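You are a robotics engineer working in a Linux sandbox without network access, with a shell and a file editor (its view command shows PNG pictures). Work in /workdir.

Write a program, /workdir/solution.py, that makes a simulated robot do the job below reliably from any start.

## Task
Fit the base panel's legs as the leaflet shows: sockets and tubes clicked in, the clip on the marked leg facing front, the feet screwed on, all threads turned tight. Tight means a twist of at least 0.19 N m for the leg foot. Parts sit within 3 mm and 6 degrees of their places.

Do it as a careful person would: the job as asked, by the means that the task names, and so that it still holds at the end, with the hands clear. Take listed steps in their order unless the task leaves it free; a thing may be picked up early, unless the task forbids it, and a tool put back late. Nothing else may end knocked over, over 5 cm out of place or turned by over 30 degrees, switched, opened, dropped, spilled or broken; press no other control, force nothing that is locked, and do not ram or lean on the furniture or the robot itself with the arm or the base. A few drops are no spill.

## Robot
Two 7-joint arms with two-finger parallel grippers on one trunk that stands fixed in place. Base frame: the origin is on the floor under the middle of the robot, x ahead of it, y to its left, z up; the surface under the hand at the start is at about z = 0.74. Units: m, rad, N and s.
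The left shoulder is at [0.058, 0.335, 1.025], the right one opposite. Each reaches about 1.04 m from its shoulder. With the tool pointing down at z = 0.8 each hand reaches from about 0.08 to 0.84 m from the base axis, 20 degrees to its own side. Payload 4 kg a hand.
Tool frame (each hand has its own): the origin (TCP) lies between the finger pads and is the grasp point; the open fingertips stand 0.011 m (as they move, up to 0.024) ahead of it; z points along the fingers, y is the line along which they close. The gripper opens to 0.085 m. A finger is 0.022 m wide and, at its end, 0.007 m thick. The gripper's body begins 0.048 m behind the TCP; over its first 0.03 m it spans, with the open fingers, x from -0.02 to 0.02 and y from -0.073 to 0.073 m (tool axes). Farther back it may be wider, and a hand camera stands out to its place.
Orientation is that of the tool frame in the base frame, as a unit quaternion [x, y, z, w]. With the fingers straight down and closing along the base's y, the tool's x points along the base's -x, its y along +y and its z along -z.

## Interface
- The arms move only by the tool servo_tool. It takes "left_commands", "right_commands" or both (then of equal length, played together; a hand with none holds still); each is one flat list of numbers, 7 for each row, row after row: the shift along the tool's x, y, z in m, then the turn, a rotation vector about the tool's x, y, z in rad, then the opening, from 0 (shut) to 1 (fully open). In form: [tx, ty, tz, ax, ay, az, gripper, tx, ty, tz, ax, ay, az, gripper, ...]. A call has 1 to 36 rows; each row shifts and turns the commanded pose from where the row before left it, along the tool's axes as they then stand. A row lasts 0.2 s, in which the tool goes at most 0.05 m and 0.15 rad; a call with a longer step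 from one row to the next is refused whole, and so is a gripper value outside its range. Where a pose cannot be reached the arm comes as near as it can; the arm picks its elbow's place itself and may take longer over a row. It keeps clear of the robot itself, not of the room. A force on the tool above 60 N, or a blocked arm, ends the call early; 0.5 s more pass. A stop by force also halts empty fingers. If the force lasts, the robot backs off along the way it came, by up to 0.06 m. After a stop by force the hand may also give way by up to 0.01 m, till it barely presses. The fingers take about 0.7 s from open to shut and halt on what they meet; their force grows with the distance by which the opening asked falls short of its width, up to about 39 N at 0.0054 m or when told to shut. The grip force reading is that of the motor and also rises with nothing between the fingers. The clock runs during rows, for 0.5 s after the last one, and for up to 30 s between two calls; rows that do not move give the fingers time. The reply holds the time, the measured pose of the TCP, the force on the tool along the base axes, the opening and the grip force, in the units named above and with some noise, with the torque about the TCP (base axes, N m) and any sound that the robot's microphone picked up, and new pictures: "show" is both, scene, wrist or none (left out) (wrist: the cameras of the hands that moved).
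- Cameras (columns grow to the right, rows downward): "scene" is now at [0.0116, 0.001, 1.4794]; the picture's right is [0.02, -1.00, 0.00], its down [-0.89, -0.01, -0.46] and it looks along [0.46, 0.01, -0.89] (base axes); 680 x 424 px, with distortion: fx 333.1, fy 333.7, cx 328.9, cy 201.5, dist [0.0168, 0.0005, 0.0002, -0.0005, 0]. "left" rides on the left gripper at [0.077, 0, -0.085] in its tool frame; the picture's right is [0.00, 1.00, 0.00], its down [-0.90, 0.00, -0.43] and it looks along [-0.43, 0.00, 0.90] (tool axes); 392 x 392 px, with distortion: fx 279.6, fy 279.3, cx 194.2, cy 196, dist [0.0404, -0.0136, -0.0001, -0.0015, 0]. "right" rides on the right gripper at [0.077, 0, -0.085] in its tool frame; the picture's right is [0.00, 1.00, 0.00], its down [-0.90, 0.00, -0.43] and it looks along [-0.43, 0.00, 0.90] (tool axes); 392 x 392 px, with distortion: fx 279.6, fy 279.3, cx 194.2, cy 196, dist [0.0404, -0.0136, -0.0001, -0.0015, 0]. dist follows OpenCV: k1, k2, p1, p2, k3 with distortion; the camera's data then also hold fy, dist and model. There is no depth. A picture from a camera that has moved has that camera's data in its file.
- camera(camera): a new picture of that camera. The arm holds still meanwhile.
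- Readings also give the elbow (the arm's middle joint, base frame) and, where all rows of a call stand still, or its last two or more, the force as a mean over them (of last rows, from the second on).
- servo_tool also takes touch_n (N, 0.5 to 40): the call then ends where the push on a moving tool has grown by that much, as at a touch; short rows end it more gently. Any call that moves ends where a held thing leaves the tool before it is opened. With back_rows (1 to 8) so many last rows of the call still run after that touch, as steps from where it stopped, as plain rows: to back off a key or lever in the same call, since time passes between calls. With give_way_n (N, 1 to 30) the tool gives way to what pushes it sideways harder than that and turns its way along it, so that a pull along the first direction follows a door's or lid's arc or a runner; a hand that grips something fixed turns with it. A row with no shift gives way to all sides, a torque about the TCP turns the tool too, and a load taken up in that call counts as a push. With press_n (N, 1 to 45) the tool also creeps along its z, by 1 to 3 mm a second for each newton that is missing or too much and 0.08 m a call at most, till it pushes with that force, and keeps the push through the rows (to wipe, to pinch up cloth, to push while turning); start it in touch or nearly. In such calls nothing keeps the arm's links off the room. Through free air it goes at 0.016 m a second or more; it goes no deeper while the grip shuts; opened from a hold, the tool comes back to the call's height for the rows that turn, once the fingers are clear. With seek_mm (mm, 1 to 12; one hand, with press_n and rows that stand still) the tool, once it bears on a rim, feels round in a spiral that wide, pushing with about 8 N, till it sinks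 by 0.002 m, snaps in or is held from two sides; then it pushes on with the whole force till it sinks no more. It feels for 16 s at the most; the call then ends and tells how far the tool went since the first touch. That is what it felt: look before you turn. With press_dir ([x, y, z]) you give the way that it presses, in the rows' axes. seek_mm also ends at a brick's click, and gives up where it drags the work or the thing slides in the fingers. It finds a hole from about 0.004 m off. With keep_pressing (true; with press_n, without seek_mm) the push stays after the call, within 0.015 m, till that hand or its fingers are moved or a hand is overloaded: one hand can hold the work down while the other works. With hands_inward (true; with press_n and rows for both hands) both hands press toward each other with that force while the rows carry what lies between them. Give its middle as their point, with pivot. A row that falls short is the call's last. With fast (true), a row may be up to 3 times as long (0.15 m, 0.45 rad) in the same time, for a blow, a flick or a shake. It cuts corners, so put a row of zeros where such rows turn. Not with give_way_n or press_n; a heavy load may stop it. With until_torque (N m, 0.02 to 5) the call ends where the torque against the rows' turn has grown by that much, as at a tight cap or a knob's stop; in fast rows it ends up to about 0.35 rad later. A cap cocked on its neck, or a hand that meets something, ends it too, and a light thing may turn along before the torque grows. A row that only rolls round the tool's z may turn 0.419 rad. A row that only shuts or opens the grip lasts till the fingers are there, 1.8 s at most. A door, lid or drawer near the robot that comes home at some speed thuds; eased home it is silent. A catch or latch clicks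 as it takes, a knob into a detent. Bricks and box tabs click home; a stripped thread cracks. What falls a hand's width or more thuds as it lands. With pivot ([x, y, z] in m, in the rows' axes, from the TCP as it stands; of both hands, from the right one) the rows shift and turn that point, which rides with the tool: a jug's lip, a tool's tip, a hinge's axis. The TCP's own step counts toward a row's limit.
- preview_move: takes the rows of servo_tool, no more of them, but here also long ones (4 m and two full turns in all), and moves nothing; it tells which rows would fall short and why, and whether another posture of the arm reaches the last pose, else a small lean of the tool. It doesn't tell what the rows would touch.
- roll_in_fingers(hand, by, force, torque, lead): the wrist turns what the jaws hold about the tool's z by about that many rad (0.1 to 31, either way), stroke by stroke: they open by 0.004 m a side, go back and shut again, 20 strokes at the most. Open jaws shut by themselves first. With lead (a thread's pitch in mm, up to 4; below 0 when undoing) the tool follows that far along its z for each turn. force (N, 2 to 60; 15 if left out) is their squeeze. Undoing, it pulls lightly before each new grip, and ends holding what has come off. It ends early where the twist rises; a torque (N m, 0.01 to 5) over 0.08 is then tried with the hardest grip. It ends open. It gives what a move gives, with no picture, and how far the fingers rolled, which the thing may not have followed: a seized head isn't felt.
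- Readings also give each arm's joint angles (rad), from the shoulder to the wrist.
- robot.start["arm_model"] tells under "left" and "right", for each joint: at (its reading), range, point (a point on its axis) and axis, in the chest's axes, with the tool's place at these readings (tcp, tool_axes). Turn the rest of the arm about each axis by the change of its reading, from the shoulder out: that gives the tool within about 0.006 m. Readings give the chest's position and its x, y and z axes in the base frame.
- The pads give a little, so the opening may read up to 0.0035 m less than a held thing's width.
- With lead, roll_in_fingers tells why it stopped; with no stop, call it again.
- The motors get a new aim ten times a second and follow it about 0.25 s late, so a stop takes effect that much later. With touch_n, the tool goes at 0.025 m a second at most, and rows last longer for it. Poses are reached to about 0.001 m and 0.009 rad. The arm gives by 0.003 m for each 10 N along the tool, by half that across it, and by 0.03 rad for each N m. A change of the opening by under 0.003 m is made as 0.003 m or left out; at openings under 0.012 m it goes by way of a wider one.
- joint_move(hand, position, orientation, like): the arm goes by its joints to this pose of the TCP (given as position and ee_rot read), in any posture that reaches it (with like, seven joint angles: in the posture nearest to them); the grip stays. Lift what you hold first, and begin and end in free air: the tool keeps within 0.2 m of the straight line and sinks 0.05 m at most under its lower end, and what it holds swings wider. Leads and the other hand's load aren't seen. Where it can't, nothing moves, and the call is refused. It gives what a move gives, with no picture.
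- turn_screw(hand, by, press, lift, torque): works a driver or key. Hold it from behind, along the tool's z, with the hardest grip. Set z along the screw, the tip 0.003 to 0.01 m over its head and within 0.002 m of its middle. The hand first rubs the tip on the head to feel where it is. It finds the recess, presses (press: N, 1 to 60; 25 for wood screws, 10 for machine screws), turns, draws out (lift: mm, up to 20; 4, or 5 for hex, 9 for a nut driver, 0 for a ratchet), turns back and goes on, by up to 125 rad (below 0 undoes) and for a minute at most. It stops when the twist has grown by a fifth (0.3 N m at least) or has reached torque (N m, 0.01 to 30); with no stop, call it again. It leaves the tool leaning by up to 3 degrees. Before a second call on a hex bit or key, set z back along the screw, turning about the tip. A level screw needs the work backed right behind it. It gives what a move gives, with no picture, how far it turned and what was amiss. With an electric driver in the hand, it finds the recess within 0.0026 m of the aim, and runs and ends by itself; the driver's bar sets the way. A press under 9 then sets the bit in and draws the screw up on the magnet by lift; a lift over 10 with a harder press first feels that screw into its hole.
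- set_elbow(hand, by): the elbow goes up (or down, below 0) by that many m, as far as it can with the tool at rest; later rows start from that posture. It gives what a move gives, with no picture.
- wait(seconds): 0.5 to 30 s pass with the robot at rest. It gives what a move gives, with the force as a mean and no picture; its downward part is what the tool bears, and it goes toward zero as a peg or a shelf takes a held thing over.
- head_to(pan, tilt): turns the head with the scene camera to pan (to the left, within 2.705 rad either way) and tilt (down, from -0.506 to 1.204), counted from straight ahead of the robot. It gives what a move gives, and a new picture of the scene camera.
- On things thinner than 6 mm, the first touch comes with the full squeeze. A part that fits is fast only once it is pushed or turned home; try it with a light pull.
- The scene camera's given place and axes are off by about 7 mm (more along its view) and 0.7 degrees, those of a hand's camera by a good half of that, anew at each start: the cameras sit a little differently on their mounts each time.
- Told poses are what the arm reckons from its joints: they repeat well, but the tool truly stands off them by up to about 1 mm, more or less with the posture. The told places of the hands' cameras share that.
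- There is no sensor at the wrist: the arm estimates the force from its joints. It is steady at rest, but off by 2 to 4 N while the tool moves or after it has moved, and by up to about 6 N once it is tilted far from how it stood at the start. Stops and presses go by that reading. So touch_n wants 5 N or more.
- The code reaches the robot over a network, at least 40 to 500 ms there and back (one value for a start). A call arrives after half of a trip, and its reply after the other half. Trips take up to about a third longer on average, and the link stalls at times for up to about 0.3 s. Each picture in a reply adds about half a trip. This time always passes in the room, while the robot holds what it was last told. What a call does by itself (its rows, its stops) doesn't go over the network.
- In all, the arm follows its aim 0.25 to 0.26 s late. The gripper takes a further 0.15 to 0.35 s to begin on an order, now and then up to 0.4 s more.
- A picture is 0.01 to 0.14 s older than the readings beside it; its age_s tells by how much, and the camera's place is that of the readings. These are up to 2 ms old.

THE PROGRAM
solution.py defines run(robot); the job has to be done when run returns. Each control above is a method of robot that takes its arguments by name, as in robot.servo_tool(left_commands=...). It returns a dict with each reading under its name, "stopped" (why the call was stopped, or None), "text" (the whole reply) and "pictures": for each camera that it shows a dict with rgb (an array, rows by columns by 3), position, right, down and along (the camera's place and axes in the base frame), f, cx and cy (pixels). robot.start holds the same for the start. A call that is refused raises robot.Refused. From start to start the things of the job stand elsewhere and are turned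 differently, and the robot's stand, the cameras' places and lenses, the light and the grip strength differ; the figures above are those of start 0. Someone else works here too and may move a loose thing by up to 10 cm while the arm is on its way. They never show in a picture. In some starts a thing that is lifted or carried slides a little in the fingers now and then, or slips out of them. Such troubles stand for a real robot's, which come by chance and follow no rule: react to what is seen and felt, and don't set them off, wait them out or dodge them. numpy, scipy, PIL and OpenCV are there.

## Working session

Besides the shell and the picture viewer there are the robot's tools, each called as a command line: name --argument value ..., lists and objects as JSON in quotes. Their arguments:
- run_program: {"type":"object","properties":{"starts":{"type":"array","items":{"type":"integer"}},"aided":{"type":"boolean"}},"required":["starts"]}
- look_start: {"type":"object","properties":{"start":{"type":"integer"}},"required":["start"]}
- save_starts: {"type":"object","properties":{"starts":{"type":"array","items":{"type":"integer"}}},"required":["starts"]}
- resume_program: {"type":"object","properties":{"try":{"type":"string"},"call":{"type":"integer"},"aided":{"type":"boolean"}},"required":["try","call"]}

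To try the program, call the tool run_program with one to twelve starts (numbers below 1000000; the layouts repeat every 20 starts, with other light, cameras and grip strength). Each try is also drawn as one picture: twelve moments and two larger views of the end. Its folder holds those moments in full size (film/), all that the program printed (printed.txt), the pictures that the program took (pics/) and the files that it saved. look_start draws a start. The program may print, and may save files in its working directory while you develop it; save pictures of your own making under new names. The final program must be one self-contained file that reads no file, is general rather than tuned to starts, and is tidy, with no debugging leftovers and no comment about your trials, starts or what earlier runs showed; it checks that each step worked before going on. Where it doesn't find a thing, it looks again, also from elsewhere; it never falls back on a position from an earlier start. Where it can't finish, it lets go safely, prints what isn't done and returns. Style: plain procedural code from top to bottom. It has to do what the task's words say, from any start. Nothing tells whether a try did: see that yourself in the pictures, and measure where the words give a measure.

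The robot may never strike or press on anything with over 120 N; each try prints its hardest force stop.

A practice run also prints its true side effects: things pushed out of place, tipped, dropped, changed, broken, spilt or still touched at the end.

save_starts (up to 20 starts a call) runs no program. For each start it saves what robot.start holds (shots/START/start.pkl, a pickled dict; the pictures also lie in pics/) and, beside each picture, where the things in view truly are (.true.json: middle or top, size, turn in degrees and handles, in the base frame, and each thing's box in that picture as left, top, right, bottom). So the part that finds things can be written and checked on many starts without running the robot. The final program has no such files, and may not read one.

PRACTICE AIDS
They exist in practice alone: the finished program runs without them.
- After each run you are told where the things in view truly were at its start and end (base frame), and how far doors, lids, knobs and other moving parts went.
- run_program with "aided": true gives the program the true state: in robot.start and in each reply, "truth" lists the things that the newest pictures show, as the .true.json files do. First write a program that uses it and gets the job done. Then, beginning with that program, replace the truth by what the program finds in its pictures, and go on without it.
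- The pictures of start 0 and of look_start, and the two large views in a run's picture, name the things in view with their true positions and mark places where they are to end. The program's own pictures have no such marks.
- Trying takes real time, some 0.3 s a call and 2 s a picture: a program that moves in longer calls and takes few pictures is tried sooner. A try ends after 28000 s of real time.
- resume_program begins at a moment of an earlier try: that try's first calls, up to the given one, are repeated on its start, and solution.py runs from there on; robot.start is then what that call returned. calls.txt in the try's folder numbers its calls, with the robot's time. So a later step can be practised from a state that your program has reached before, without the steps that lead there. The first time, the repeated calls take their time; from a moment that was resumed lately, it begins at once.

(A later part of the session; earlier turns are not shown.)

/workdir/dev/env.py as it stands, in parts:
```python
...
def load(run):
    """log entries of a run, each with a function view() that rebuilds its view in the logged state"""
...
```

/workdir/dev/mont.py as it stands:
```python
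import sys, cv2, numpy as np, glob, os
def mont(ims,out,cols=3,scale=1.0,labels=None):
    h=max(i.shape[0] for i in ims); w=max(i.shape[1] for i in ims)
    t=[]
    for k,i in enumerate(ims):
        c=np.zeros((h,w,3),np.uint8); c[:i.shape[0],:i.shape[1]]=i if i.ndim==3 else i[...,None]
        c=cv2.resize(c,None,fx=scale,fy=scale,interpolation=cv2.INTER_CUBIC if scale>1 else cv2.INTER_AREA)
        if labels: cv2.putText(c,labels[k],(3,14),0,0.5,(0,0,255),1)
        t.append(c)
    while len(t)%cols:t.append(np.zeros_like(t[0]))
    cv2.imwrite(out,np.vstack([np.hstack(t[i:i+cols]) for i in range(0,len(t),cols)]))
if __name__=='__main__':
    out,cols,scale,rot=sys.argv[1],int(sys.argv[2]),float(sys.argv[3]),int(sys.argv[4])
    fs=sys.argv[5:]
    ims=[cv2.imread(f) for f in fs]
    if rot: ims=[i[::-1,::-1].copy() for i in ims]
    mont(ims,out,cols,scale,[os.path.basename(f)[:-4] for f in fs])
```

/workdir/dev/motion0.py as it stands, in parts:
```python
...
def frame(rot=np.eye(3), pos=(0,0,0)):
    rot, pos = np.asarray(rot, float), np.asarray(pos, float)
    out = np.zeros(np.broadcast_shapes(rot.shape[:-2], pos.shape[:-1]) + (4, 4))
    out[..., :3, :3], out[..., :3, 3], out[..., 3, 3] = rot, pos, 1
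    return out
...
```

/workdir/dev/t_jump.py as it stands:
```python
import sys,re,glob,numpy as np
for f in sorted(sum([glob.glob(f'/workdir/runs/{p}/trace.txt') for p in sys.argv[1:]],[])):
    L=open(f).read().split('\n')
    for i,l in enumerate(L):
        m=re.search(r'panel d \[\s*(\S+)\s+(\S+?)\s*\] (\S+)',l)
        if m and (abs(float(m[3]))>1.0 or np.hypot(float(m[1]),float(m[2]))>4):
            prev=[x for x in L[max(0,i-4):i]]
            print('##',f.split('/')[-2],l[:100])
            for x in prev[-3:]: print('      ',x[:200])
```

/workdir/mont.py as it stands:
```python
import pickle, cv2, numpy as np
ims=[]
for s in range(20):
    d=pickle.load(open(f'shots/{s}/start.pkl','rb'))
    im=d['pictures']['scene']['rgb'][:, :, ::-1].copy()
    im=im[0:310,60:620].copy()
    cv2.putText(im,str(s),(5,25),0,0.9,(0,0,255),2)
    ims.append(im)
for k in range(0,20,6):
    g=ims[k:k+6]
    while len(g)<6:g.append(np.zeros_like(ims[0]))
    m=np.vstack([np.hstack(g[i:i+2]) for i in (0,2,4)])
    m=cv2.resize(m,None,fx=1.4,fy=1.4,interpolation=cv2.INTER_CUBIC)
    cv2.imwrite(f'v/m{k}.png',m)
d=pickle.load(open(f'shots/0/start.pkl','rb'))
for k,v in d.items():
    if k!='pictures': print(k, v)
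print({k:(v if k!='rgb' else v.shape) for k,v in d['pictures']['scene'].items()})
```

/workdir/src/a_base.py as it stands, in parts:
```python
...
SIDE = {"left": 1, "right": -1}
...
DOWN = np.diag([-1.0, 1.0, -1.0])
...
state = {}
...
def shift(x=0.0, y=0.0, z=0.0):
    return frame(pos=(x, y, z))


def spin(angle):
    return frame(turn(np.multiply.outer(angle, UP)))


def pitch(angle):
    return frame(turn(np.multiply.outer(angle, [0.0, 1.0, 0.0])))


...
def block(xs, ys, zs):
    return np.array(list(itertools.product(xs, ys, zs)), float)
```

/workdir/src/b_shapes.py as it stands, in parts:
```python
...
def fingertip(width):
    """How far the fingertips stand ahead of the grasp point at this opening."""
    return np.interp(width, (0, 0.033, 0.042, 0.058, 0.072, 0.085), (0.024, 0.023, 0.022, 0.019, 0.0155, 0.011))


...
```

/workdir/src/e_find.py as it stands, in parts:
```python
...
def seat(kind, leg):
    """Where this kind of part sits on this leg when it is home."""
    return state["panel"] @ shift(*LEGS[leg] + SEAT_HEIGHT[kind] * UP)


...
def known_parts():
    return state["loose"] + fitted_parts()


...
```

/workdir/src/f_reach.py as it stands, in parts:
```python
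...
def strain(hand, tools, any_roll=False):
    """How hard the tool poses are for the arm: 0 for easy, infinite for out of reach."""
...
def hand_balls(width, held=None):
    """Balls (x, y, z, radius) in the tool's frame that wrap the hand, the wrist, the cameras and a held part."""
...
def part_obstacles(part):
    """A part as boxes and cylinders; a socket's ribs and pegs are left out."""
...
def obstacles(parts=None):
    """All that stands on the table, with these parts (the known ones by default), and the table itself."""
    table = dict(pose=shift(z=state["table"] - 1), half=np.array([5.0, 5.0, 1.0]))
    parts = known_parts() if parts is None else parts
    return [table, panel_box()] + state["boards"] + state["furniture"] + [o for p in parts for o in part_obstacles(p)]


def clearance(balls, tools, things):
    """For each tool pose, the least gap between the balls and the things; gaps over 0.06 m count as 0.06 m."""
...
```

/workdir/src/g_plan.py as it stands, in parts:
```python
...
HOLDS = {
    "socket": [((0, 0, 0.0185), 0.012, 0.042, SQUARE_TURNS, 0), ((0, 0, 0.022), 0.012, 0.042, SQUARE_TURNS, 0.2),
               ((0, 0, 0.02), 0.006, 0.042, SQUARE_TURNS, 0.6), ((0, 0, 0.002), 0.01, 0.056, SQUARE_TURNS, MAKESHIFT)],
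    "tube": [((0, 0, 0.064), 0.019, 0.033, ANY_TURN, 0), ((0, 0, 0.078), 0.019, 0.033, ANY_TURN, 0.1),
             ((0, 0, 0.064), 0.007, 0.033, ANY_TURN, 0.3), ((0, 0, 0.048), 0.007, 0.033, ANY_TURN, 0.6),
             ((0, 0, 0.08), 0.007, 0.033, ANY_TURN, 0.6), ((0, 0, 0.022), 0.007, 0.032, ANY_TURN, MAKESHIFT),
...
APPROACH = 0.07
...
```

```bash
cd /workdir && python dev/t_jump.py '0[23]*' | grep '##' | cut -c1-120; cat > dev/t_clip.py <<'EOF'
from env import *
D=pickle.load(open('/workdir/runs/049_start132/log.pkl','rb'))
state.clear(); state.update(D['snaps'][656])
kind,leg='clip',state['marked']
part = dict(kind=kind, pose=seat(kind, leg) @ state["fitted"][kind, leg])
others = [other for other in known_parts() if (other["kind"], other.get("leg")) != (kind, leg)]
things=obstacles(others); pose=part['pose']
for spare in (0.014,0.007):
  for point, depth, width, turns, cost in HOLDS['clip']:
    rolls, leans, _ = np.radians(block(turns, range(-180, 180, 6), (0,))).T
    tools = pose @ shift(*point) @ spin(rolls) @ frame(DOWN) @ pitch(-leans) @ shift(z=depth - fingertip(width))
    ok=(tools[:, 2, 2] < -0.2)
    for t,r,l in zip(tools[ok],rolls[ok],leans[ok]):
        balls = hand_balls(width + spare)
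        descent = np.array([shift(z=rise) @ t for rise in (0, 0.015, 0.03, 0.05, APPROACH)])
        c=clearance(balls, descent, things[1:])
        if c[0]>0: print(spare,point,width,np.degrees(r).round(),np.degrees(l).round(),'fing',t[:3,2].round(2),'clear',(c*1e3).round(1),'own',(clearance(balls,descent,part_obstacles(part)).min()*1e3).round(1),'strain',[strain(h,descent[[0,-1]]).round(1) for h in SIDE])
EOF
cd dev && OPENBLAS_NUM_THREADS=1 python t_clip.py
```

```text
## 021_start13  413 1008.4 panel d [-1.6  5.1] -0.4 err [ 0.5 -0. ] -0.1
## 021_start15  434  884.6 panel d [-16.  -22.4] -10.7 err [-0.3 -0. ] -0.0
## 021_start18  400  915.5 panel d [-0.7 -1. ] -1.3 err [0.5 0.7] 0.5
## 023_start29  136  294.3 panel d [-5. -7.] -2.3 err [ 0.4 -1.1] 0.2
## 023_start30  131  276.1 panel d [ 1.5 -9.7] -0.3 err [ 1.3 32. ] 0.2
## 024_start54  768 2027.9 panel d [ 7.3 -7.4] 3.3 err [0.2 0.1] 0.4
## 026_start49  295  594.8 panel d [-9.4 -8.5] -2.8 err [-0.1 -0.7] -0.4
## 029_start33  126  288.4 panel d [ -4.9 -10.4] -2.5 err [-0.7 -0. ] -0.5
## 029_start34  482 1266.7 panel d [-11.1  -6.6] -4.5 err [-0.4  0.3] 0.4
## 029_start35  371  790.6 panel d [-5.8 -0.6] -0.2 err [-6.4 -1.4] -0.5
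## 029_start35  405  885.9 panel d [6.4 1.3] 0.2 err [-0.1 -0.1] -0.3
## 029_start38  118  268.9 panel d [ -3.7 -10. ] -2.4 err [0.5 1.1] 0.5
## 029_start69  615 1498.4 panel d [ 9.7 -7.8] -4.5 err [-0.3  0.4] -0.2
## 030_start34  483 1271.5 panel d [-10.9  -6.5] -4.5 err [-0.2  0.4] 0.4
## 035_start71  305  693.8 panel d [-7.5 -0.9] -1.4 err [3.1 1. ] -0.8
0.014 (0, -0.0097, 0.014) 0.0605 0.0 -54.0 fing [-0.13  0.8  -0.59] clear [ 9.3 11.5  7.4  7.2 -1.3] own 7.0 strain [array([inf, inf]), array([inf, inf])]
0.014 (0, -0.0097, 0.014) 0.0605 0.0 -48.0 fing [-0.12  0.73 -0.67] clear [ 9.6  9.2  1.5  5.  -1.3] own 7.1 strain [array([inf, inf]), array([inf, inf])]
0.014 (0, -0.0097, 0.014) 0.0605 0.0 -42.0 fing [-0.11  0.66 -0.74] clear [ 8.1  2.6 -4.1  3.8 -1.3] own 7.0 strain [array([inf, inf]), array([inf, inf])]
0.014 (0, -0.0097, 0.014) 0.0605 0.0 42.0 fing [ 0.11 -0.66 -0.74] clear [ 8.1  2.6 -4.1  3.8 -1.3] own 7.0 strain [array([inf, inf]), array([inf, inf])]
0.014 (0, -0.0097, 0.014) 0.0605 0.0 48.0 fing [ 0.12 -0.73 -0.67] clear [ 9.6  9.2  1.5  5.  -1.3] own 7.0 strain [array([inf, inf]), array([inf, inf])]
0.014 (0, -0.0097, 0.014) 0.0605 0.0 54.0 fing [ 0.13 -0.8  -0.59] clear [ 9.3 11.5  7.4  7.2 -1.3] own 7.0 strain [array([inf, inf]), array([inf, inf])]
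0.014 (0, -0.0097, 0.014) 0.0605 0.0 60.0 fing [ 0.14 -0.85 -0.5 ] clear [ 9.1 11.5 11.5 10.  -1.1] own 7.1 strain [array([inf, inf]), array([inf, inf])]
0.014 (0, -0.0097, 0.014) 0.0605 0.0 66.0 fing [ 0.15 -0.9  -0.41] clear [ 9.  11.5 11.5 10.5 -0.8] own 7.0 strain [array([inf, inf]), array([inf, inf])]
0.014 (0, -0.0097, 0.014) 0.0605 0.0 72.0 fing [ 0.15 -0.94 -0.31] clear [ 6.7 10.5 11.5 10.7 -0.5] own 7.0 strain [array([2.1, inf]), array([inf, inf])]
0.014 (0, -0.0097, 0.014) 0.0605 0.0 78.0 fing [ 0.16 -0.97 -0.21] clear [ 4.4  6.  10.6 11.   0. ] own 7.0 strain [array([0.2, inf]), array([inf, inf])]
0.014 (0, -0.0097, 0.014) 0.0605 180.0 -78.0 fing [ 0.16 -0.97 -0.21] clear [ 8.9 11.5 11.5 11.   0. ] own 7.0 strain [array([inf, inf]), array([inf, inf])]
0.014 (0, -0.0097, 0.014) 0.0605 180.0 -72.0 fing [ 0.15 -0.94 -0.31] clear [ 8.9 11.5 11.5 10.7 -0.5] own 7.0 strain [array([inf, inf]), array([inf, inf])]
0.014 (0, -0.0097, 0.014) 0.0605 180.0 -66.0 fing [ 0.15 -0.9  -0.41] clear [ 9.  11.5 11.5 10.5 -0.8] own 7.0 strain [array([inf, inf]), array([inf, inf])]
0.014 (0, -0.0097, 0.014) 0.0605 180.0 -60.0 fing [ 0.14 -0.85 -0.5 ] clear [ 9.1 11.5 11.5 10.  -1.1] own 7.1 strain [array([inf, inf]), array([inf, inf])]
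0.014 (0, -0.0097, 0.014) 0.0605 180.0 -54.0 fing [ 0.13 -0.8  -0.59] clear [ 9.3 11.5  7.4  7.2 -1.3] own 7.0 strain [array([inf, inf]), array([inf, inf])]
0.014 (0, -0.0097, 0.014) 0.0605 180.0 -48.0 fing [ 0.12 -0.73 -0.67] clear [ 9.6  9.2  1.5  5.  -1.3] own 7.0 strain [array([inf, inf]), array([inf, inf])]
0.014 (0, -0.0097, 0.014) 0.0605 180.0 -42.0 fing [ 0.11 -0.66 -0.74] clear [ 8.1  2.6 -4.1  3.8 -1.3] own 7.0 strain [array([inf, inf]), array([inf, inf])]
0.014 (0, -0.0097, 0.014) 0.0605 180.0 42.0 fing [-0.11  0.66 -0.74] clear [ 8.1  2.6 -4.1  3.8 -1.3] own 7.0 strain [array([0., 0.]), array([inf, inf])]
0.014 (0, -0.0097, 0.014) 0.0605 180.0 48.0 fing [-0.12  0.73 -0.67] clear [ 9.6  9.2  1.5  5.  -1.3] own 7.1 strain [array([0., 0.]), array([inf, 0.9])]
0.014 (0, -0.0097, 0.014) 0.0605 180.0 54.0 fing [-0.13  0.8  -0.59] clear [ 9.3 11.5  7.4  7.2 -1.3] own 7.0 strain [array([0., 0.]), array([inf, 0.9])]
0.014 (0, -0.0097, 0.005) 0.0605 0.0 -54.0 fing [-0.13  0.8  -0.59] clear [ 6.7 11.5 11.5  6.3  1.7] own 7.0 strain [array([inf, inf]), array([inf, inf])]
0.014 (0, -0.0097, 0.005) 0.0605 0.0 -48.0 fing [-0.12  0.73 -0.67] clear [ 6.8 11.5  5.1  1.5  0.7] own 7.0 strain [array([inf, inf]), array([inf, inf])]
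0.014 (0, -0.0097, 0.005) 0.0605 0.0 -42.0 fing [-0.11  0.66 -0.74] clear [ 6.9  7.6 -1.8 -2.1 -0.1] own 7.0 strain [array([inf, inf]), array([inf, inf])]
0.014 (0, -0.0097, 0.005) 0.0605 0.0 42.0 fing [ 0.11 -0.66 -0.74] clear [ 3.5  7.6 -1.8 -2.1 -0.1] own 7.0 strain [array([inf, inf]), array([inf, inf])]
0.014 (0, -0.0097, 0.005) 0.0605 0.0 48.0 fing [ 0.12 -0.73 -0.67] clear [ 6.8 11.5  5.1  1.5  0.7] own 7.0 strain [array([inf, inf]), array([inf, inf])]
0.014 (0, -0.0097, 0.005) 0.0605 0.0 54.0 fing [ 0.13 -0.8  -0.59] clear [ 6.7 11.5 11.5  6.3  1.7] own 7.0 strain [array([inf, inf]), array([inf, inf])]
0.014 (0, -0.0097, 0.005) 0.0605 0.0 60.0 fing [ 0.14 -0.85 -0.5 ] clear [ 6.6 11.5 11.5 10.7  2.9] own 7.0 strain [array([inf, inf]), array([inf, inf])]
0.014 (0, -0.0097, 0.005) 0.0605 0.0 66.0 fing [ 0.15 -0.9  -0.41] clear [ 6.6 11.5 11.5 11.5  4.3] own 7.0 strain [array([inf, inf]), array([inf, inf])]
0.014 (0, -0.0097, 0.005) 0.0605 0.0 72.0 fing [ 0.15 -0.94 -0.31] clear [ 6.6  7.4 11.5 11.5  5.8] own 7.0 strain [array([0.9, inf]), array([inf, inf])]
0.014 (0, -0.0097, 0.005) 0.0605 180.0 -78.0 fing [ 0.16 -0.97 -0.21] clear [ 6.6 11.5 11.5 11.5  7.4] own 7.0 strain [array([inf, inf]), array([inf, inf])]
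0.014 (0, -0.0097, 0.005) 0.0605 180.0 -72.0 fing [ 0.15 -0.94 -0.31] clear [ 6.6 11.5 11.5 11.5  5.8] own 7.0 strain [array([inf, inf]), array([inf, inf])]
0.014 (0, -0.0097, 0.005) 0.0605 180.0 -66.0 fing [ 0.15 -0.9  -0.41] clear [ 6.6 11.5 11.5 11.5  4.3] own 7.0 strain [array([inf, inf]), array([inf, inf])]
0.014 (0, -0.0097, 0.005) 0.0605 180.0 -60.0 fing [ 0.14 -0.85 -0.5 ] clear [ 6.6 11.5 11.5 10.7  2.9] own 7.0 strain [array([inf, inf]), array([inf, inf])]
0.014 (0, -0.0097, 0.005) 0.0605 180.0 -54.0 fing [ 0.13 -0.8  -0.59] clear [ 6.7 11.5 11.5  6.3  1.7] own 7.0 strain [array([inf, inf]), array([inf, inf])]
0.014 (0, -0.0097, 0.005) 0.0605 180.0 -48.0 fing [ 0.12 -0.73 -0.67] clear [ 6.8 11.5  5.1  1.5  0.7] own 7.0 strain [array([inf, inf]), array([inf, inf])]
0.014 (0, -0.0097, 0.005) 0.0605 180.0 -42.0 fing [ 0.11 -0.66 -0.74] clear [ 6.9  7.6 -1.8 -2.1 -0.1] own 7.0 strain [array([inf, inf]), array([inf, inf])]
0.014 (0, -0.0097, 0.005) 0.0605 180.0 42.0 fing [-0.11  0.66 -0.74] clear [ 3.5  7.6 -1.8 -2.1 -0.1] own 7.0 strain [array([0., 0.]), array([inf, inf])]
0.014 (0, -0.0097, 0.005) 0.0605 180.0 48.0 fing [-0.12  0.73 -0.67] clear [ 6.8 11.5  5.1  1.5  0.7] own 7.0 strain [array([0., 0.]), array([inf, 1.1])]
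0.014 (0, -0.0097, 0.005) 0.0605 180.0 54.0 fing [-0.13  0.8  -0.59] clear [ 3.6 11.5 11.5  6.3  1.7] own 7.0 strain [array([0., 0.]), array([inf,  1.])]
0.014 (0, 0, 0.013) 0.0412 90.0 -42.0 fing [-0.66 -0.11 -0.74] clear [ 8.8  3.2 -1.1  5.2 -1. ] own 7.3 strain [array([1.1, 0.6]), array([0.2, 0.4])]
0.014 (0, 0, 0.013) 0.0412 90.0 -36.0 fing [-0.58 -0.1  -0.81] clear [ 0.8 -3.8 -7.1  3.8 -1.2] own 7.3 strain [array([0.7, 0.4]), array([0., 0.])]
0.014 (0, 0, 0.013) 0.0412 90.0 36.0 fing [ 0.58  0.1  -0.81] clear [ 0.8 -3.8 -7.1  3.8 -1.2] own 7.3 strain [array([inf, inf]), array([inf, inf])]
0.014 (0, 0, 0.013) 0.0412 90.0 42.0 fing [ 0.66  0.11 -0.74] clear [ 8.8  3.2 -1.1  5.2 -1. ] own 7.3 strain [array([inf, inf]), array([inf, inf])]
0.014 (0, 0, 0.013) 0.0412 90.0 48.0 fing [ 0.73  0.12 -0.67] clear [ 8.6 10.4  4.5  6.9 -0.6] own 7.3 strain [array([inf, inf]), array([inf, inf])]
0.014 (0, 0, 0.013) 0.0412 90.0 54.0 fing [ 0.8   0.13 -0.59] clear [ 8.4 11.5 10.4  8.9 -0.3] own 7.3 strain [array([inf, inf]), array([inf, inf])]
0.014 (0, 0, 0.013) 0.0412 90.0 60.0 fing [ 0.85  0.14 -0.5 ] clear [ 8.2 11.5 11.5 10.6 -0.2] own 7.2 strain [array([inf, inf]), array([inf, inf])]
0.014 (0, 0, 0.013) 0.0412 90.0 66.0 fing [ 0.9   0.15 -0.41] clear [ 8.2 11.5 11.5 10.8  0.1] own 7.2 strain [array([inf, inf]), array([inf, inf])]
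0.014 (0, 0, 0.013) 0.0412 90.0 72.0 fing [ 0.94  0.15 -0.31] clear [ 8.2 11.5 11.5 11.   0.4] own 7.2 strain [array([inf, inf]), array([inf, inf])]
0.014 (0, 0, 0.013) 0.0412 90.0 78.0 fing [ 0.97  0.16 -0.21] clear [ 8.3 11.5 11.5 11.2  0.9] own 7.2 strain [array([inf, inf]), array([inf, inf])]
0.014 (0, 0, 0.013) 0.0412 270.0 -78.0 fing [ 0.97  0.16 -0.21] clear [ 8.3 11.5 11.5 11.2  0.9] own 7.2 strain [array([inf, inf]), array([inf, inf])]
0.014 (0, 0, 0.013) 0.0412 270.0 -72.0 fing [ 0.94  0.15 -0.31] clear [ 8.2 11.5 11.5 11.   0.4] own 7.2 strain [array([inf, inf]), array([inf, inf])]
0.014 (0, 0, 0.013) 0.0412 270.0 -66.0 fing [ 0.9   0.15 -0.41] clear [ 8.2 11.5 11.5 10.8  0.1] own 7.2 strain [array([inf, inf]), array([inf, inf])]
0.014 (0, 0, 0.013) 0.0412 270.0 -60.0 fing [ 0.85  0.14 -0.5 ] clear [ 8.2 11.5 11.5 10.6 -0.2] own 7.2 strain [array([inf, inf]), array([inf, inf])]
0.014 (0, 0, 0.013) 0.0412 270.0 -54.0 fing [ 0.8   0.13 -0.59] clear [ 8.4 11.5 10.4  8.9 -0.3] own 7.3 strain [array([inf, inf]), array([inf, inf])]
0.014 (0, 0, 0.013) 0.0412 270.0 -48.0 fing [ 0.73  0.12 -0.67] clear [ 8.6 10.4  4.5  6.9 -0.6] own 7.3 strain [array([inf, inf]), array([inf, inf])]
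0.014 (0, 0, 0.013) 0.0412 270.0 -42.0 fing [ 0.66  0.11 -0.74] clear [ 8.8  3.2 -1.1  5.2 -1. ] own 7.3 strain [array([inf, inf]), array([inf, inf])]
0.014 (0, 0, 0.013) 0.0412 270.0 -36.0 fing [ 0.58  0.1  -0.81] clear [ 0.8 -3.8 -7.1  3.8 -1.2] own 7.3 strain [array([inf, inf]), array([inf, inf])]
0.014 (0, -0.038, 0.005) 0.044 90.0 18.0 fing [ 0.3   0.05 -0.95] clear [ 8.1 11.4 10.4 18.4 16. ] own 7.0 strain [array([inf, inf]), array([inf, inf])]
0.014 (0, -0.038, 0.005) 0.044 90.0 24.0 fing [ 0.4   0.07 -0.91] clear [14.9 18.7 17.4 22.9 17.3] own 7.0 strain [array([inf, inf]), array([inf, inf])]
0.014 (0, -0.038, 0.005) 0.044 90.0 30.0 fing [ 0.49  0.08 -0.87] clear [21.3 24.7 24.3 24.7 17.8] own 7.0 strain [array([inf, inf]), array([inf, inf])]
0.014 (0, -0.038, 0.005) 0.044 90.0 36.0 fing [ 0.58  0.1  -0.81] clear [21.8 24.9 24.9 24.9 18.4] own 7.0 strain [array([inf, inf]), array([inf, inf])]
0.014 (0, -0.038, 0.005) 0.044 90.0 42.0 fing [ 0.66  0.11 -0.74] clear [22.3 25.2 25.2 25.2 19.1] own 7.0 strain [array([inf, inf]), array([inf, inf])]
0.014 (0, -0.038, 0.005) 0.044 90.0 48.0 fing [ 0.73  0.12 -0.67] clear [22.4 25.5 25.5 25.5 19.3] own 7.0 strain [array([inf, inf]), array([inf, inf])]
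0.014 (0, -0.038, 0.005) 0.044 90.0 54.0 fing [ 0.8   0.13 -0.59] clear [21.8 25.8 25.8 25.8 19. ] own 7.0 strain [array([inf, inf]), array([inf, inf])]
0.014 (0, -0.038, 0.005) 0.044 90.0 60.0 fing [ 0.85  0.14 -0.5 ] clear [21.2 26.2 26.2 26.2 18.9] own 7.0 strain [array([inf, inf]), array([inf, inf])]
0.014 (0, -0.038, 0.005) 0.044 90.0 66.0 fing [ 0.9   0.15 -0.41] clear [20.8 26.7 26.7 26.7 18.9] own 7.0 strain [array([inf, inf]), array([inf, inf])]
0.014 (0, -0.038, 0.005) 0.044 90.0 72.0 fing [ 0.94  0.15 -0.31] clear [20.4 27.2 27.2 27.2 19. ] own 7.0 strain [array([inf, inf]), array([inf, inf])]
0.014 (0, -0.038, 0.005) 0.044 90.0 78.0 fing [ 0.97  0.16 -0.21] clear [20.2 27.7 27.7 27.7 19.2] own 7.0 strain [array([inf, inf]), array([inf, inf])]
0.014 (0, -0.038, 0.005) 0.044 270.0 -78.0 fing [ 0.97  0.16 -0.21] clear [20.2 27.7 27.7 27.7 19.2] own 7.0 strain [array([inf, inf]), array([inf, inf])]
0.014 (0, -0.038, 0.005) 0.044 270.0 -72.0 fing [ 0.94  0.15 -0.31] clear [20.4 27.2 27.2 27.2 19. ] own 7.0 strain [array([inf, inf]), array([inf, inf])]
0.014 (0, -0.038, 0.005) 0.044 270.0 -66.0 fing [ 0.9   0.15 -0.41] clear [20.8 26.7 26.7 26.7 18.9] own 7.0 strain [array([inf, inf]), array([inf, inf])]
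0.014 (0, -0.038, 0.005) 0.044 270.0 -60.0 fing [ 0.85  0.14 -0.5 ] clear [21.2 26.2 26.2 26.2 18.9] own 7.0 strain [array([inf, inf]), array([inf, inf])]
0.014 (0, -0.038, 0.005) 0.044 270.0 -54.0 fing [ 0.8   0.13 -0.59] clear [21.8 25.8 25.8 25.8 19. ] own 7.0 strain [array([inf, inf]), array([inf, inf])]
0.014 (0, -0.038, 0.005) 0.044 270.0 -48.0 fing [ 0.73  0.12 -0.67] clear [22.4 25.5 25.5 25.5 19.3] own 7.0 strain [array([inf, inf]), array([inf, inf])]
0.014 (0, -0.038, 0.005) 0.044 270.0 -42.0 fing [ 0.66  0.11 -0.74] clear [22.3 25.2 25.2 25.2 19.1] own 7.0 strain [array([inf, inf]), array([inf, inf])]
0.014 (0, -0.038, 0.005) 0.044 270.0 -36.0 fing [ 0.58  0.1  -0.81] clear [19.  24.9 24.9 24.9 18.4] own 7.0 strain [array([inf, inf]), array([inf, inf])]
0.014 (0, -0.038, 0.005) 0.044 270.0 -30.0 fing [ 0.49  0.08 -0.87] clear [17.5 24.7 24.3 24.7 17.8] own 7.0 strain [array([inf, inf]), array([inf, inf])]
0.014 (0, -0.038, 0.005) 0.044 270.0 -24.0 fing [ 0.4   0.07 -0.91] clear [14.8 18.7 17.4 22.9 17.3] own 7.0 strain [array([inf, inf]), array([inf, inf])]
0.014 (0, -0.038, 0.005) 0.044 270.0 -18.0 fing [ 0.3   0.05 -0.95] clear [ 8.1 11.4 10.4 18.4 16. ] own 7.0 strain [array([inf, inf]), array([inf, inf])]
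0.007 (0, -0.0097, 0.014) 0.0605 0.0 -54.0 fing [-0.13  0.8  -0.59] clear [ 5.8  8.   7.4  6.2 -3.8] own 3.5 strain [array([inf, inf]), array([inf, inf])]
0.007 (0, -0.0097, 0.014) 0.0605 0.0 -48.0 fing [-0.12  0.73 -0.67] clear [ 6.   8.   1.5  4.3 -4.2] own 3.5 strain [array([inf, inf]), array([inf, inf])]
0.007 (0, -0.0097, 0.014) 0.0605 0.0 -42.0 fing [-0.11  0.66 -0.74] clear [ 6.3  2.6 -4.1  2.5 -4.5] own 3.5 strain [array([inf, inf]), array([inf, inf])]
0.007 (0, -0.0097, 0.014) 0.0605 0.0 42.0 fing [ 0.11 -0.66 -0.74] clear [ 6.3  2.6 -4.1  2.5 -4.5] own 3.5 strain [array([inf, inf]), array([inf, inf])]
0.007 (0, -0.0097, 0.014) 0.0605 0.0 48.0 fing [ 0.12 -0.73 -0.67] clear [ 6.   8.   1.5  4.3 -4.2] own 3.5 strain [array([inf, inf]), array([inf, inf])]
0.007 (0, -0.0097, 0.014) 0.0605 0.0 54.0 fing [ 0.13 -0.8  -0.59] clear [ 5.8  8.   7.4  6.2 -3.8] own 3.5 strain [array([inf, inf]), array([inf, inf])]
0.007 (0, -0.0097, 0.014) 0.0605 0.0 60.0 fing [ 0.14 -0.85 -0.5 ] clear [ 5.7  8.   8.   7.  -3.3] own 3.5 strain [array([inf, inf]), array([inf, inf])]
0.007 (0, -0.0097, 0.014) 0.0605 0.0 66.0 fing [ 0.15 -0.9  -0.41] clear [ 5.7  8.   8.   7.1 -2.8] own 3.5 strain [array([inf, inf]), array([inf, inf])]
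0.007 (0, -0.0097, 0.014) 0.0605 0.0 72.0 fing [ 0.15 -0.94 -0.31] clear [ 5.8  8.   8.   7.3 -2.2] own 3.5 strain [array([2.1, inf]), array([inf, inf])]
0.007 (0, -0.0097, 0.014) 0.0605 0.0 78.0 fing [ 0.16 -0.97 -0.21] clear [ 4.4  6.   8.   7.5 -1.6] own 3.5 strain [array([0.2, inf]), array([inf, inf])]
0.007 (0, -0.0097, 0.014) 0.0605 180.0 -78.0 fing [ 0.16 -0.97 -0.21] clear [ 6.   8.   8.   7.5 -1.6] own 3.5 strain [array([inf, inf]), array([inf, inf])]
0.007 (0, -0.0097, 0.014) 0.0605 180.0 -72.0 fing [ 0.15 -0.94 -0.31] clear [ 5.8  8.   8.   7.3 -2.2] own 3.5 strain [array([inf, inf]), array([inf, inf])]
0.007 (0, -0.0097, 0.014) 0.0605 180.0 -66.0 fing [ 0.15 -0.9  -0.41] clear [ 5.7  8.   8.   7.1 -2.8] own 3.5 strain [array([inf, inf]), array([inf, inf])]
0.007 (0, -0.0097, 0.014) 0.0605 180.0 -60.0 fing [ 0.14 -0.85 -0.5 ] clear [ 5.7  8.   8.   7.  -3.3] own 3.5 strain [array([inf, inf]), array([inf, inf])]
0.007 (0, -0.0097, 0.014) 0.0605 180.0 -54.0 fing [ 0.13 -0.8  -0.59] clear [ 5.8  8.   7.4  6.2 -3.8] own 3.5 strain [array([inf, inf]), array([inf, inf])]
0.007 (0, -0.0097, 0.014) 0.0605 180.0 -48.0 fing [ 0.12 -0.73 -0.67] clear [ 6.   8.   1.5  4.3 -4.2] own 3.5 strain [array([inf, inf]), array([inf, inf])]
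0.007 (0, -0.0097, 0.014) 0.0605 180.0 -42.0 fing [ 0.11 -0.66 -0.74] clear [ 6.3  2.6 -4.1  2.5 -4.5] own 3.5 strain [array([inf, inf]), array([inf, inf])]
0.007 (0, -0.0097, 0.014) 0.0605 180.0 42.0 fing [-0.11  0.66 -0.74] clear [ 6.3  2.6 -4.1  2.5 -4.5] own 3.5 strain [array([0., 0.]), array([inf, inf])]
0.007 (0, -0.0097, 0.014) 0.0605 180.0 48.0 fing [-0.12  0.73 -0.67] clear [ 6.   8.   1.5  4.3 -4.2] own 3.5 strain [array([0., 0.]), array([inf, 0.9])]
0.007 (0, -0.0097, 0.014) 0.0605 180.0 54.0 fing [-0.13  0.8  -0.59] clear [ 5.8  8.   7.4  6.2 -3.8] own 3.5 strain [array([0., 0.]), array([inf, 0.9])]
0.007 (0, -0.0097, 0.005) 0.0605 0.0 -54.0 fing [-0.13  0.8  -0.59] clear [ 3.1  8.   8.   6.3 -0.6] own 3.5 strain [array([inf, inf]), array([inf, inf])]
0.007 (0, -0.0097, 0.005) 0.0605 0.0 -48.0 fing [-0.12  0.73 -0.67] clear [ 3.1  8.   5.1  1.5 -1.7] own 3.5 strain [array([inf, inf]), array([inf, inf])]
0.007 (0, -0.0097, 0.005) 0.0605 0.0 -42.0 fing [-0.11  0.66 -0.74] clear [ 3.2  7.6 -1.8 -2.1 -2.7] own 3.5 strain [array([inf, inf]), array([inf, inf])]
0.007 (0, -0.0097, 0.005) 0.0605 0.0 42.0 fing [ 0.11 -0.66 -0.74] clear [ 3.2  7.6 -1.8 -2.1 -2.7] own 3.5 strain [array([inf, inf]), array([inf, inf])]
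0.007 (0, -0.0097, 0.005) 0.0605 0.0 48.0 fing [ 0.12 -0.73 -0.67] clear [ 3.1  8.   5.1  1.5 -1.7] own 3.5 strain [array([inf, inf]), array([inf, inf])]
0.007 (0, -0.0097, 0.005) 0.0605 0.0 54.0 fing [ 0.13 -0.8  -0.59] clear [ 3.1  8.   8.   6.3 -0.6] own 3.5 strain [array([inf, inf]), array([inf, inf])]
0.007 (0, -0.0097, 0.005) 0.0605 0.0 60.0 fing [ 0.14 -0.85 -0.5 ] clear [3.1 8.  8.  8.  0.7] own 3.5 strain [array([inf, inf]), array([inf, inf])]
0.007 (0, -0.0097, 0.005) 0.0605 0.0 66.0 fing [ 0.15 -0.9  -0.41] clear [3.1 8.  8.  8.  2.5] own 3.5 strain [array([inf, inf]), array([inf, inf])]
0.007 (0, -0.0097, 0.005) 0.0605 0.0 72.0 fing [ 0.15 -0.94 -0.31] clear [3.1 7.4 8.  8.  4.7] own 3.5 strain [array([0.9, inf]), array([inf, inf])]
0.007 (0, -0.0097, 0.005) 0.0605 180.0 -78.0 fing [ 0.16 -0.97 -0.21] clear [3.1 8.  8.  8.  6.3] own 3.5 strain [array([inf, inf]), array([inf, inf])]
0.007 (0, -0.0097, 0.005) 0.0605 180.0 -72.0 fing [ 0.15 -0.94 -0.31] clear [3.1 8.  8.  8.  4.7] own 3.5 strain [array([inf, inf]), array([inf, inf])]
0.007 (0, -0.0097, 0.005) 0.0605 180.0 -66.0 fing [ 0.15 -0.9  -0.41] clear [3.1 8.  8.  8.  2.5] own 3.5 strain [array([inf, inf]), array([inf, inf])]
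0.007 (0, -0.0097, 0.005) 0.0605 180.0 -60.0 fing [ 0.14 -0.85 -0.5 ] clear [3.1 8.  8.  8.  0.7] own 3.5 strain [array([inf, inf]), array([inf, inf])]
0.007 (0, -0.0097, 0.005) 0.0605 180.0 -54.0 fing [ 0.13 -0.8  -0.59] clear [ 3.1  8.   8.   6.3 -0.6] own 3.5 strain [array([inf, inf]), array([inf, inf])]
0.007 (0, -0.0097, 0.005) 0.0605 180.0 -48.0 fing [ 0.12 -0.73 -0.67] clear [ 3.1  8.   5.1  1.5 -1.7] own 3.5 strain [array([inf, inf]), array([inf, inf])]
0.007 (0, -0.0097, 0.005) 0.0605 180.0 -42.0 fing [ 0.11 -0.66 -0.74] clear [ 3.2  7.6 -1.8 -2.1 -2.7] own 3.5 strain [array([inf, inf]), array([inf, inf])]
0.007 (0, -0.0097, 0.005) 0.0605 180.0 42.0 fing [-0.11  0.66 -0.74] clear [ 3.2  7.6 -1.8 -2.1 -2.7] own 3.5 strain [array([0., 0.]), array([inf, inf])]
0.007 (0, -0.0097, 0.005) 0.0605 180.0 48.0 fing [-0.12  0.73 -0.67] clear [ 3.1  8.   5.1  1.5 -1.7] own 3.5 strain [array([0., 0.]), array([inf, 1.1])]
0.007 (0, -0.0097, 0.005) 0.0605 180.0 54.0 fing [-0.13  0.8  -0.59] clear [ 3.1  8.   8.   6.3 -0.6] own 3.5 strain [array([0., 0.]), array([inf,  1.])]
0.007 (0, 0, 0.013) 0.0412 90.0 -42.0 fing [-0.66 -0.11 -0.74] clear [ 5.4  3.2 -1.1  2.4 -4.6] own 3.8 strain [array([1.1, 0.6]), array([0.2, 0.4])]
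0.007 (0, 0, 0.013) 0.0412 90.0 -36.0 fing [-0.58 -0.1  -0.81] clear [ 0.8 -3.8 -7.1  0.7 -4.8] own 3.8 strain [array([0.7, 0.4]), array([0., 0.])]
0.007 (0, 0, 0.013) 0.0412 90.0 36.0 fing [ 0.58  0.1  -0.81] clear [ 0.8 -3.8 -7.1  0.7 -4.8] own 3.8 strain [array([inf, inf]), array([inf, inf])]
0.007 (0, 0, 0.013) 0.0412 90.0 42.0 fing [ 0.66  0.11 -0.74] clear [ 5.4  3.2 -1.1  2.4 -4.6] own 3.8 strain [array([inf, inf]), array([inf, inf])]
0.007 (0, 0, 0.013) 0.0412 90.0 48.0 fing [ 0.73  0.12 -0.67] clear [ 5.1  8.   4.5  4.2 -4.2] own 3.8 strain [array([inf, inf]), array([inf, inf])]
0.007 (0, 0, 0.013) 0.0412 90.0 54.0 fing [ 0.8   0.13 -0.59] clear [ 5.   8.   8.   6.2 -3.8] own 3.7 strain [array([inf, inf]), array([inf, inf])]
0.007 (0, 0, 0.013) 0.0412 90.0 60.0 fing [ 0.85  0.14 -0.5 ] clear [ 4.9  8.   8.   7.5 -3.4] own 3.7 strain [array([inf, inf]), array([inf, inf])]
0.007 (0, 0, 0.013) 0.0412 90.0 66.0 fing [ 0.9   0.15 -0.41] clear [ 5.   8.   8.   7.6 -2.9] own 3.7 strain [array([inf, inf]), array([inf, inf])]
0.007 (0, 0, 0.013) 0.0412 90.0 72.0 fing [ 0.94  0.15 -0.31] clear [ 5.1  8.1  8.1  7.7 -2.3] own 3.8 strain [array([inf, inf]), array([inf, inf])]
0.007 (0, 0, 0.013) 0.0412 90.0 78.0 fing [ 0.97  0.16 -0.21] clear [ 5.3  8.1  8.1  7.9 -1.1] own 3.8 strain [array([inf, inf]), array([inf, inf])]
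0.007 (0, 0, 0.013) 0.0412 270.0 -78.0 fing [ 0.97  0.16 -0.21] clear [ 5.3  8.1  8.1  7.9 -1.1] own 3.8 strain [array([inf, inf]), array([inf, inf])]
0.007 (0, 0, 0.013) 0.0412 270.0 -72.0 fing [ 0.94  0.15 -0.31] clear [ 5.1  8.1  8.1  7.7 -2.3] own 3.8 strain [array([inf, inf]), array([inf, inf])]
0.007 (0, 0, 0.013) 0.0412 270.0 -66.0 fing [ 0.9   0.15 -0.41] clear [ 5.   8.   8.   7.6 -2.9] own 3.7 strain [array([inf, inf]), array([inf, inf])]
0.007 (0, 0, 0.013) 0.0412 270.0 -60.0 fing [ 0.85  0.14 -0.5 ] clear [ 4.9  8.   8.   7.5 -3.4] own 3.7 strain [array([inf, inf]), array([inf, inf])]
0.007 (0, 0, 0.013) 0.0412 270.0 -54.0 fing [ 0.8   0.13 -0.59] clear [ 5.   8.   8.   6.2 -3.8] own 3.7 strain [array([inf, inf]), array([inf, inf])]
0.007 (0, 0, 0.013) 0.0412 270.0 -48.0 fing [ 0.73  0.12 -0.67] clear [ 5.1  8.   4.5  4.2 -4.2] own 3.8 strain [array([inf, inf]), array([inf, inf])]
0.007 (0, 0, 0.013) 0.0412 270.0 -42.0 fing [ 0.66  0.11 -0.74] clear [ 5.4  3.2 -1.1  2.4 -4.6] own 3.8 strain [array([inf, inf]), array([inf, inf])]
0.007 (0, 0, 0.013) 0.0412 270.0 -36.0 fing [ 0.58  0.1  -0.81] clear [ 0.8 -3.8 -7.1  0.7 -4.8] own 3.8 strain [array([inf, inf]), array([inf, inf])]
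0.007 (0, -0.038, 0.005) 0.044 90.0 18.0 fing [ 0.3   0.05 -0.95] clear [ 8.1 11.4 10.4 17.2 13.6] own 3.5 strain [array([inf, inf]), array([inf, inf])]
0.007 (0, -0.038, 0.005) 0.044 90.0 24.0 fing [ 0.4   0.07 -0.91] clear [14.9 18.7 17.4 20.4 15. ] own 3.5 strain [array([inf, inf]), array([inf, inf])]
0.007 (0, -0.038, 0.005) 0.044 90.0 30.0 fing [ 0.49  0.08 -0.87] clear [18.1 21.8 21.8 21.8 16. ] own 3.5 strain [array([inf, inf]), array([inf, inf])]
0.007 (0, -0.038, 0.005) 0.044 90.0 36.0 fing [ 0.58  0.1  -0.81] clear [18.5 21.9 21.9 21.9 16.4] own 3.5 strain [array([inf, inf]), array([inf, inf])]
0.007 (0, -0.038, 0.005) 0.044 90.0 42.0 fing [ 0.66  0.11 -0.74] clear [19.  22.1 22.1 22.1 17. ] own 3.5 strain [array([inf, inf]), array([inf, inf])]
0.007 (0, -0.038, 0.005) 0.044 90.0 48.0 fing [ 0.73  0.12 -0.67] clear [19.6 22.3 22.3 22.3 17.6] own 3.5 strain [array([inf, inf]), array([inf, inf])]
0.007 (0, -0.038, 0.005) 0.044 90.0 54.0 fing [ 0.8   0.13 -0.59] clear [19.7 22.6 22.6 22.6 17.4] own 3.5 strain [array([inf, inf]), array([inf, inf])]
0.007 (0, -0.038, 0.005) 0.044 90.0 60.0 fing [ 0.85  0.14 -0.5 ] clear [19.3 23.  23.  23.  17.1] own 3.5 strain [array([inf, inf]), array([inf, inf])]
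0.007 (0, -0.038, 0.005) 0.044 90.0 66.0 fing [ 0.9   0.15 -0.41] clear [18.9 23.4 23.4 23.4 16.9] own 3.5 strain [array([inf, inf]), array([inf, inf])]
0.007 (0, -0.038, 0.005) 0.044 90.0 72.0 fing [ 0.94  0.15 -0.31] clear [18.7 23.8 23.8 23.8 16.8] own 3.5 strain [array([inf, inf]), array([inf, inf])]
0.007 (0, -0.038, 0.005) 0.044 90.0 78.0 fing [ 0.97  0.16 -0.21] clear [18.6 24.4 24.4 24.4 16.8] own 3.5 strain [array([inf, inf]), array([inf, inf])]
0.007 (0, -0.038, 0.005) 0.044 270.0 -78.0 fing [ 0.97  0.16 -0.21] clear [18.6 24.4 24.4 24.4 16.8] own 3.5 strain [array([inf, inf]), array([inf, inf])]
0.007 (0, -0.038, 0.005) 0.044 270.0 -72.0 fing [ 0.94  0.15 -0.31] clear [18.7 23.8 23.8 23.8 16.8] own 3.5 strain [array([inf, inf]), array([inf, inf])]
0.007 (0, -0.038, 0.005) 0.044 270.0 -66.0 fing [ 0.9   0.15 -0.41] clear [18.9 23.4 23.4 23.4 16.9] own 3.5 strain [array([inf, inf]), array([inf, inf])]
0.007 (0, -0.038, 0.005) 0.044 270.0 -60.0 fing [ 0.85  0.14 -0.5 ] clear [19.3 23.  23.  23.  17.1] own 3.5 strain [array([inf, inf]), array([inf, inf])]
0.007 (0, -0.038, 0.005) 0.044 270.0 -54.0 fing [ 0.8   0.13 -0.59] clear [19.7 22.6 22.6 22.6 17.4] own 3.5 strain [array([inf, inf]), array([inf, inf])]
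0.007 (0, -0.038, 0.005) 0.044 270.0 -48.0 fing [ 0.73  0.12 -0.67] clear [19.6 22.3 22.3 22.3 17.6] own 3.5 strain [array([inf, inf]), array([inf, inf])]
0.007 (0, -0.038, 0.005) 0.044 270.0 -42.0 fing [ 0.66  0.11 -0.74] clear [19.  22.1 22.1 22.1 17. ] own 3.5 strain [array([inf, inf]), array([inf, inf])]
0.007 (0, -0.038, 0.005) 0.044 270.0 -36.0 fing [ 0.58  0.1  -0.81] clear [18.5 21.9 21.9 21.9 16.4] own 3.5 strain [array([inf, inf]), array([inf, inf])]
0.007 (0, -0.038, 0.005) 0.044 270.0 -30.0 fing [ 0.49  0.08 -0.87] clear [17.5 21.8 21.8 21.8 16. ] own 3.5 strain [array([inf, inf]), array([inf, inf])]
0.007 (0, -0.038, 0.005) 0.044 270.0 -24.0 fing [ 0.4   0.07 -0.91] clear [14.8 18.7 17.4 20.4 15. ] own 3.5 strain [array([inf, inf]), array([inf, inf])]
0.007 (0, -0.038, 0.005) 0.044 270.0 -18.0 fing [ 0.3   0.05 -0.95] clear [ 8.1 11.4 10.4 17.2 13.6] own 3.5 strain [array([inf, inf]), array([inf, inf])]
```

```bash
cd /workdir && grep -n "shift(z=" src/*.py | grep -v "^src/[bcde]_" | cut -c1-170; grep -n "def fitted_parts" -A8 src/*.py; grep -n "def seat" -A6 src/*.py; cat dev/ed.py
```

```text
src/f_reach.py:87:    table = dict(pose=shift(z=state["table"] - 1), half=np.array([5.0, 5.0, 1.0]))
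src/f_reach.py:151:        ends = [end if height is None else shift(z=height - end[2, 3]) @ end for end in (start, goal)]
src/g_plan.py:50:        tools = pose @ shift(*point) @ spin(rolls) @ frame(DOWN) @ pitch(-leans) @ shift(z=depth - fingertip(width))
src/g_plan.py:53:            costs = cost + np.maximum(strain(hand, tools), strain(hand, shift(z=APPROACH) @ tools))
src/g_plan.py:58:            descent = np.array([shift(z=rise) @ ways for rise in (0, 0.015, 0.03, 0.05, APPROACH)])
src/g_plan.py:72:    costs = np.maximum(strain(hand, tools), strain(hand, shift(z=rise) @ tools))
src/g_plan.py:75:        descent = np.array([shift(z=share * rise) @ tools[ok] for share in (0, 0.5, 1)])
src/g_plan.py:83:    seats = seat(kind, leg) @ shift(z=CLIP_DROP * (kind == "clip")) @ spin(turns)
src/h_move.py:69:    slide(within_reach(state["hand"], np.array([shift(z=height) @ state["aim"]]))[0], step)
src/i_look.py:195:    home, offset = seat(kind, leg), state["fitted"].get((kind, leg), shift(z=ENTRY_HEIGHT[kind]))
src/i_look.py:205:    return shift(z=offset[2, 3]) @ spin(heading(offset) * (kind == "clip"))
src/j_act.py:13:    if np.dot((1, 0.05), apart(shift(z=APPROACH) @ grasp["tool"], state["aim"])) > 0.015:
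src/j_act.py:14:        go(shift(z=APPROACH) @ grasp["tool"])
src/j_act.py:16:    slide(shift(z=0.045) @ grasp["tool"])
src/j_act.py:17:    slide(shift(z=0.03) @ grasp["tool"])
src/j_act.py:54:    go(shift(z=APPROACH) @ grasp["tool"])
src/j_act.py:75:    go(shift(z=0.04) @ tool)
src/j_act.py:76:    slide(shift(z=0.012) @ tool)
src/j_act.py:77:    slide(shift(z=-0.004) @ tool, 0.003, touch_n=6)
src/j_act.py:113:    mouth = shift(z=MOUTH_HEIGHT[kind]) @ seat(kind, leg)
src/j_act.py:132:    lowest = shift(z=CLIP_DROP if kind == "clip" else -0.003) @ tool
src/j_act.py:133:    slide(shift(z=MOUTH_HEIGHT[kind] + 0.005) @ tool)
src/j_act.py:138:        slide(shift(z=lowest[2, 3] - state["aim"][2, 3]) @ state["aim"], 0.003, touch_n=12)
src/j_act.py:156:        go(shift(z=mouth + 0.016) @ tool)
src/j_act.py:181:            state["fitted"][kind, leg], state["pending"] = shift(z=ENTRY_HEIGHT[kind]), (kind, leg)
src/j_act.py:217:    go(shift(z=APPROACH) @ grasp["tool"])
src/j_act.py:243:        slide(shift(z=-0.003) @ state["aim"], 0.001)
src/j_act.py:295:        state["fitted"]["foot", leg] = shift(z=max(to_go, 0) * THREAD_LEAD)
src/e_find.py:114:def fitted_parts():
src/e_find.py-115-    return [dict(kind=kind, leg=leg, pose=seat(kind, leg) @ offset) for (kind, leg), offset in state["fitted"].items()]
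src/e_find.py-116-
src/e_find.py-117-
src/e_find.py-118-def known_parts():
src/e_find.py-119-    return state["loose"] + fitted_parts()
src/e_find.py-120-
src/e_find.py-121-
src/e_find.py-122-def parts_mask(view, parts, margin):
src/e_find.py:109:def seat(kind, leg):
src/e_find.py-110-    """Where this kind of part sits on this leg when it is home."""
src/e_find.py-111-    return state["panel"] @ shift(*LEGS[leg] + SEAT_HEIGHT[kind] * UP)
src/e_find.py-112-
src/e_find.py-113-
src/e_find.py-114-def fitted_parts():
src/e_find.py-115-    return [dict(kind=kind, leg=leg, pose=seat(kind, leg) @ offset) for (kind, leg), offset in state["fitted"].items()]
def edit(f, *pairs):
    s = open('/workdir/src/' + f).read()
    for a, b in pairs:
        assert s.count(a) == 1, (f, a, s.count(a))
        s = s.replace(a, b)
    open('/workdir/src/' + f, 'w').write(s)
def redo(f, name, text):
    """replace a whole top-level function"""
    import re
    s = open('/workdir/src/' + f).read()
    m = re.search(r'^def ' + name + r'\(.*?(?=\n\n\n|\n*\Z)', s, re.S | re.M)
    open('/workdir/src/' + f, 'w').write(s[:m.start()] + text.strip('\n') + s[m.end():])
```

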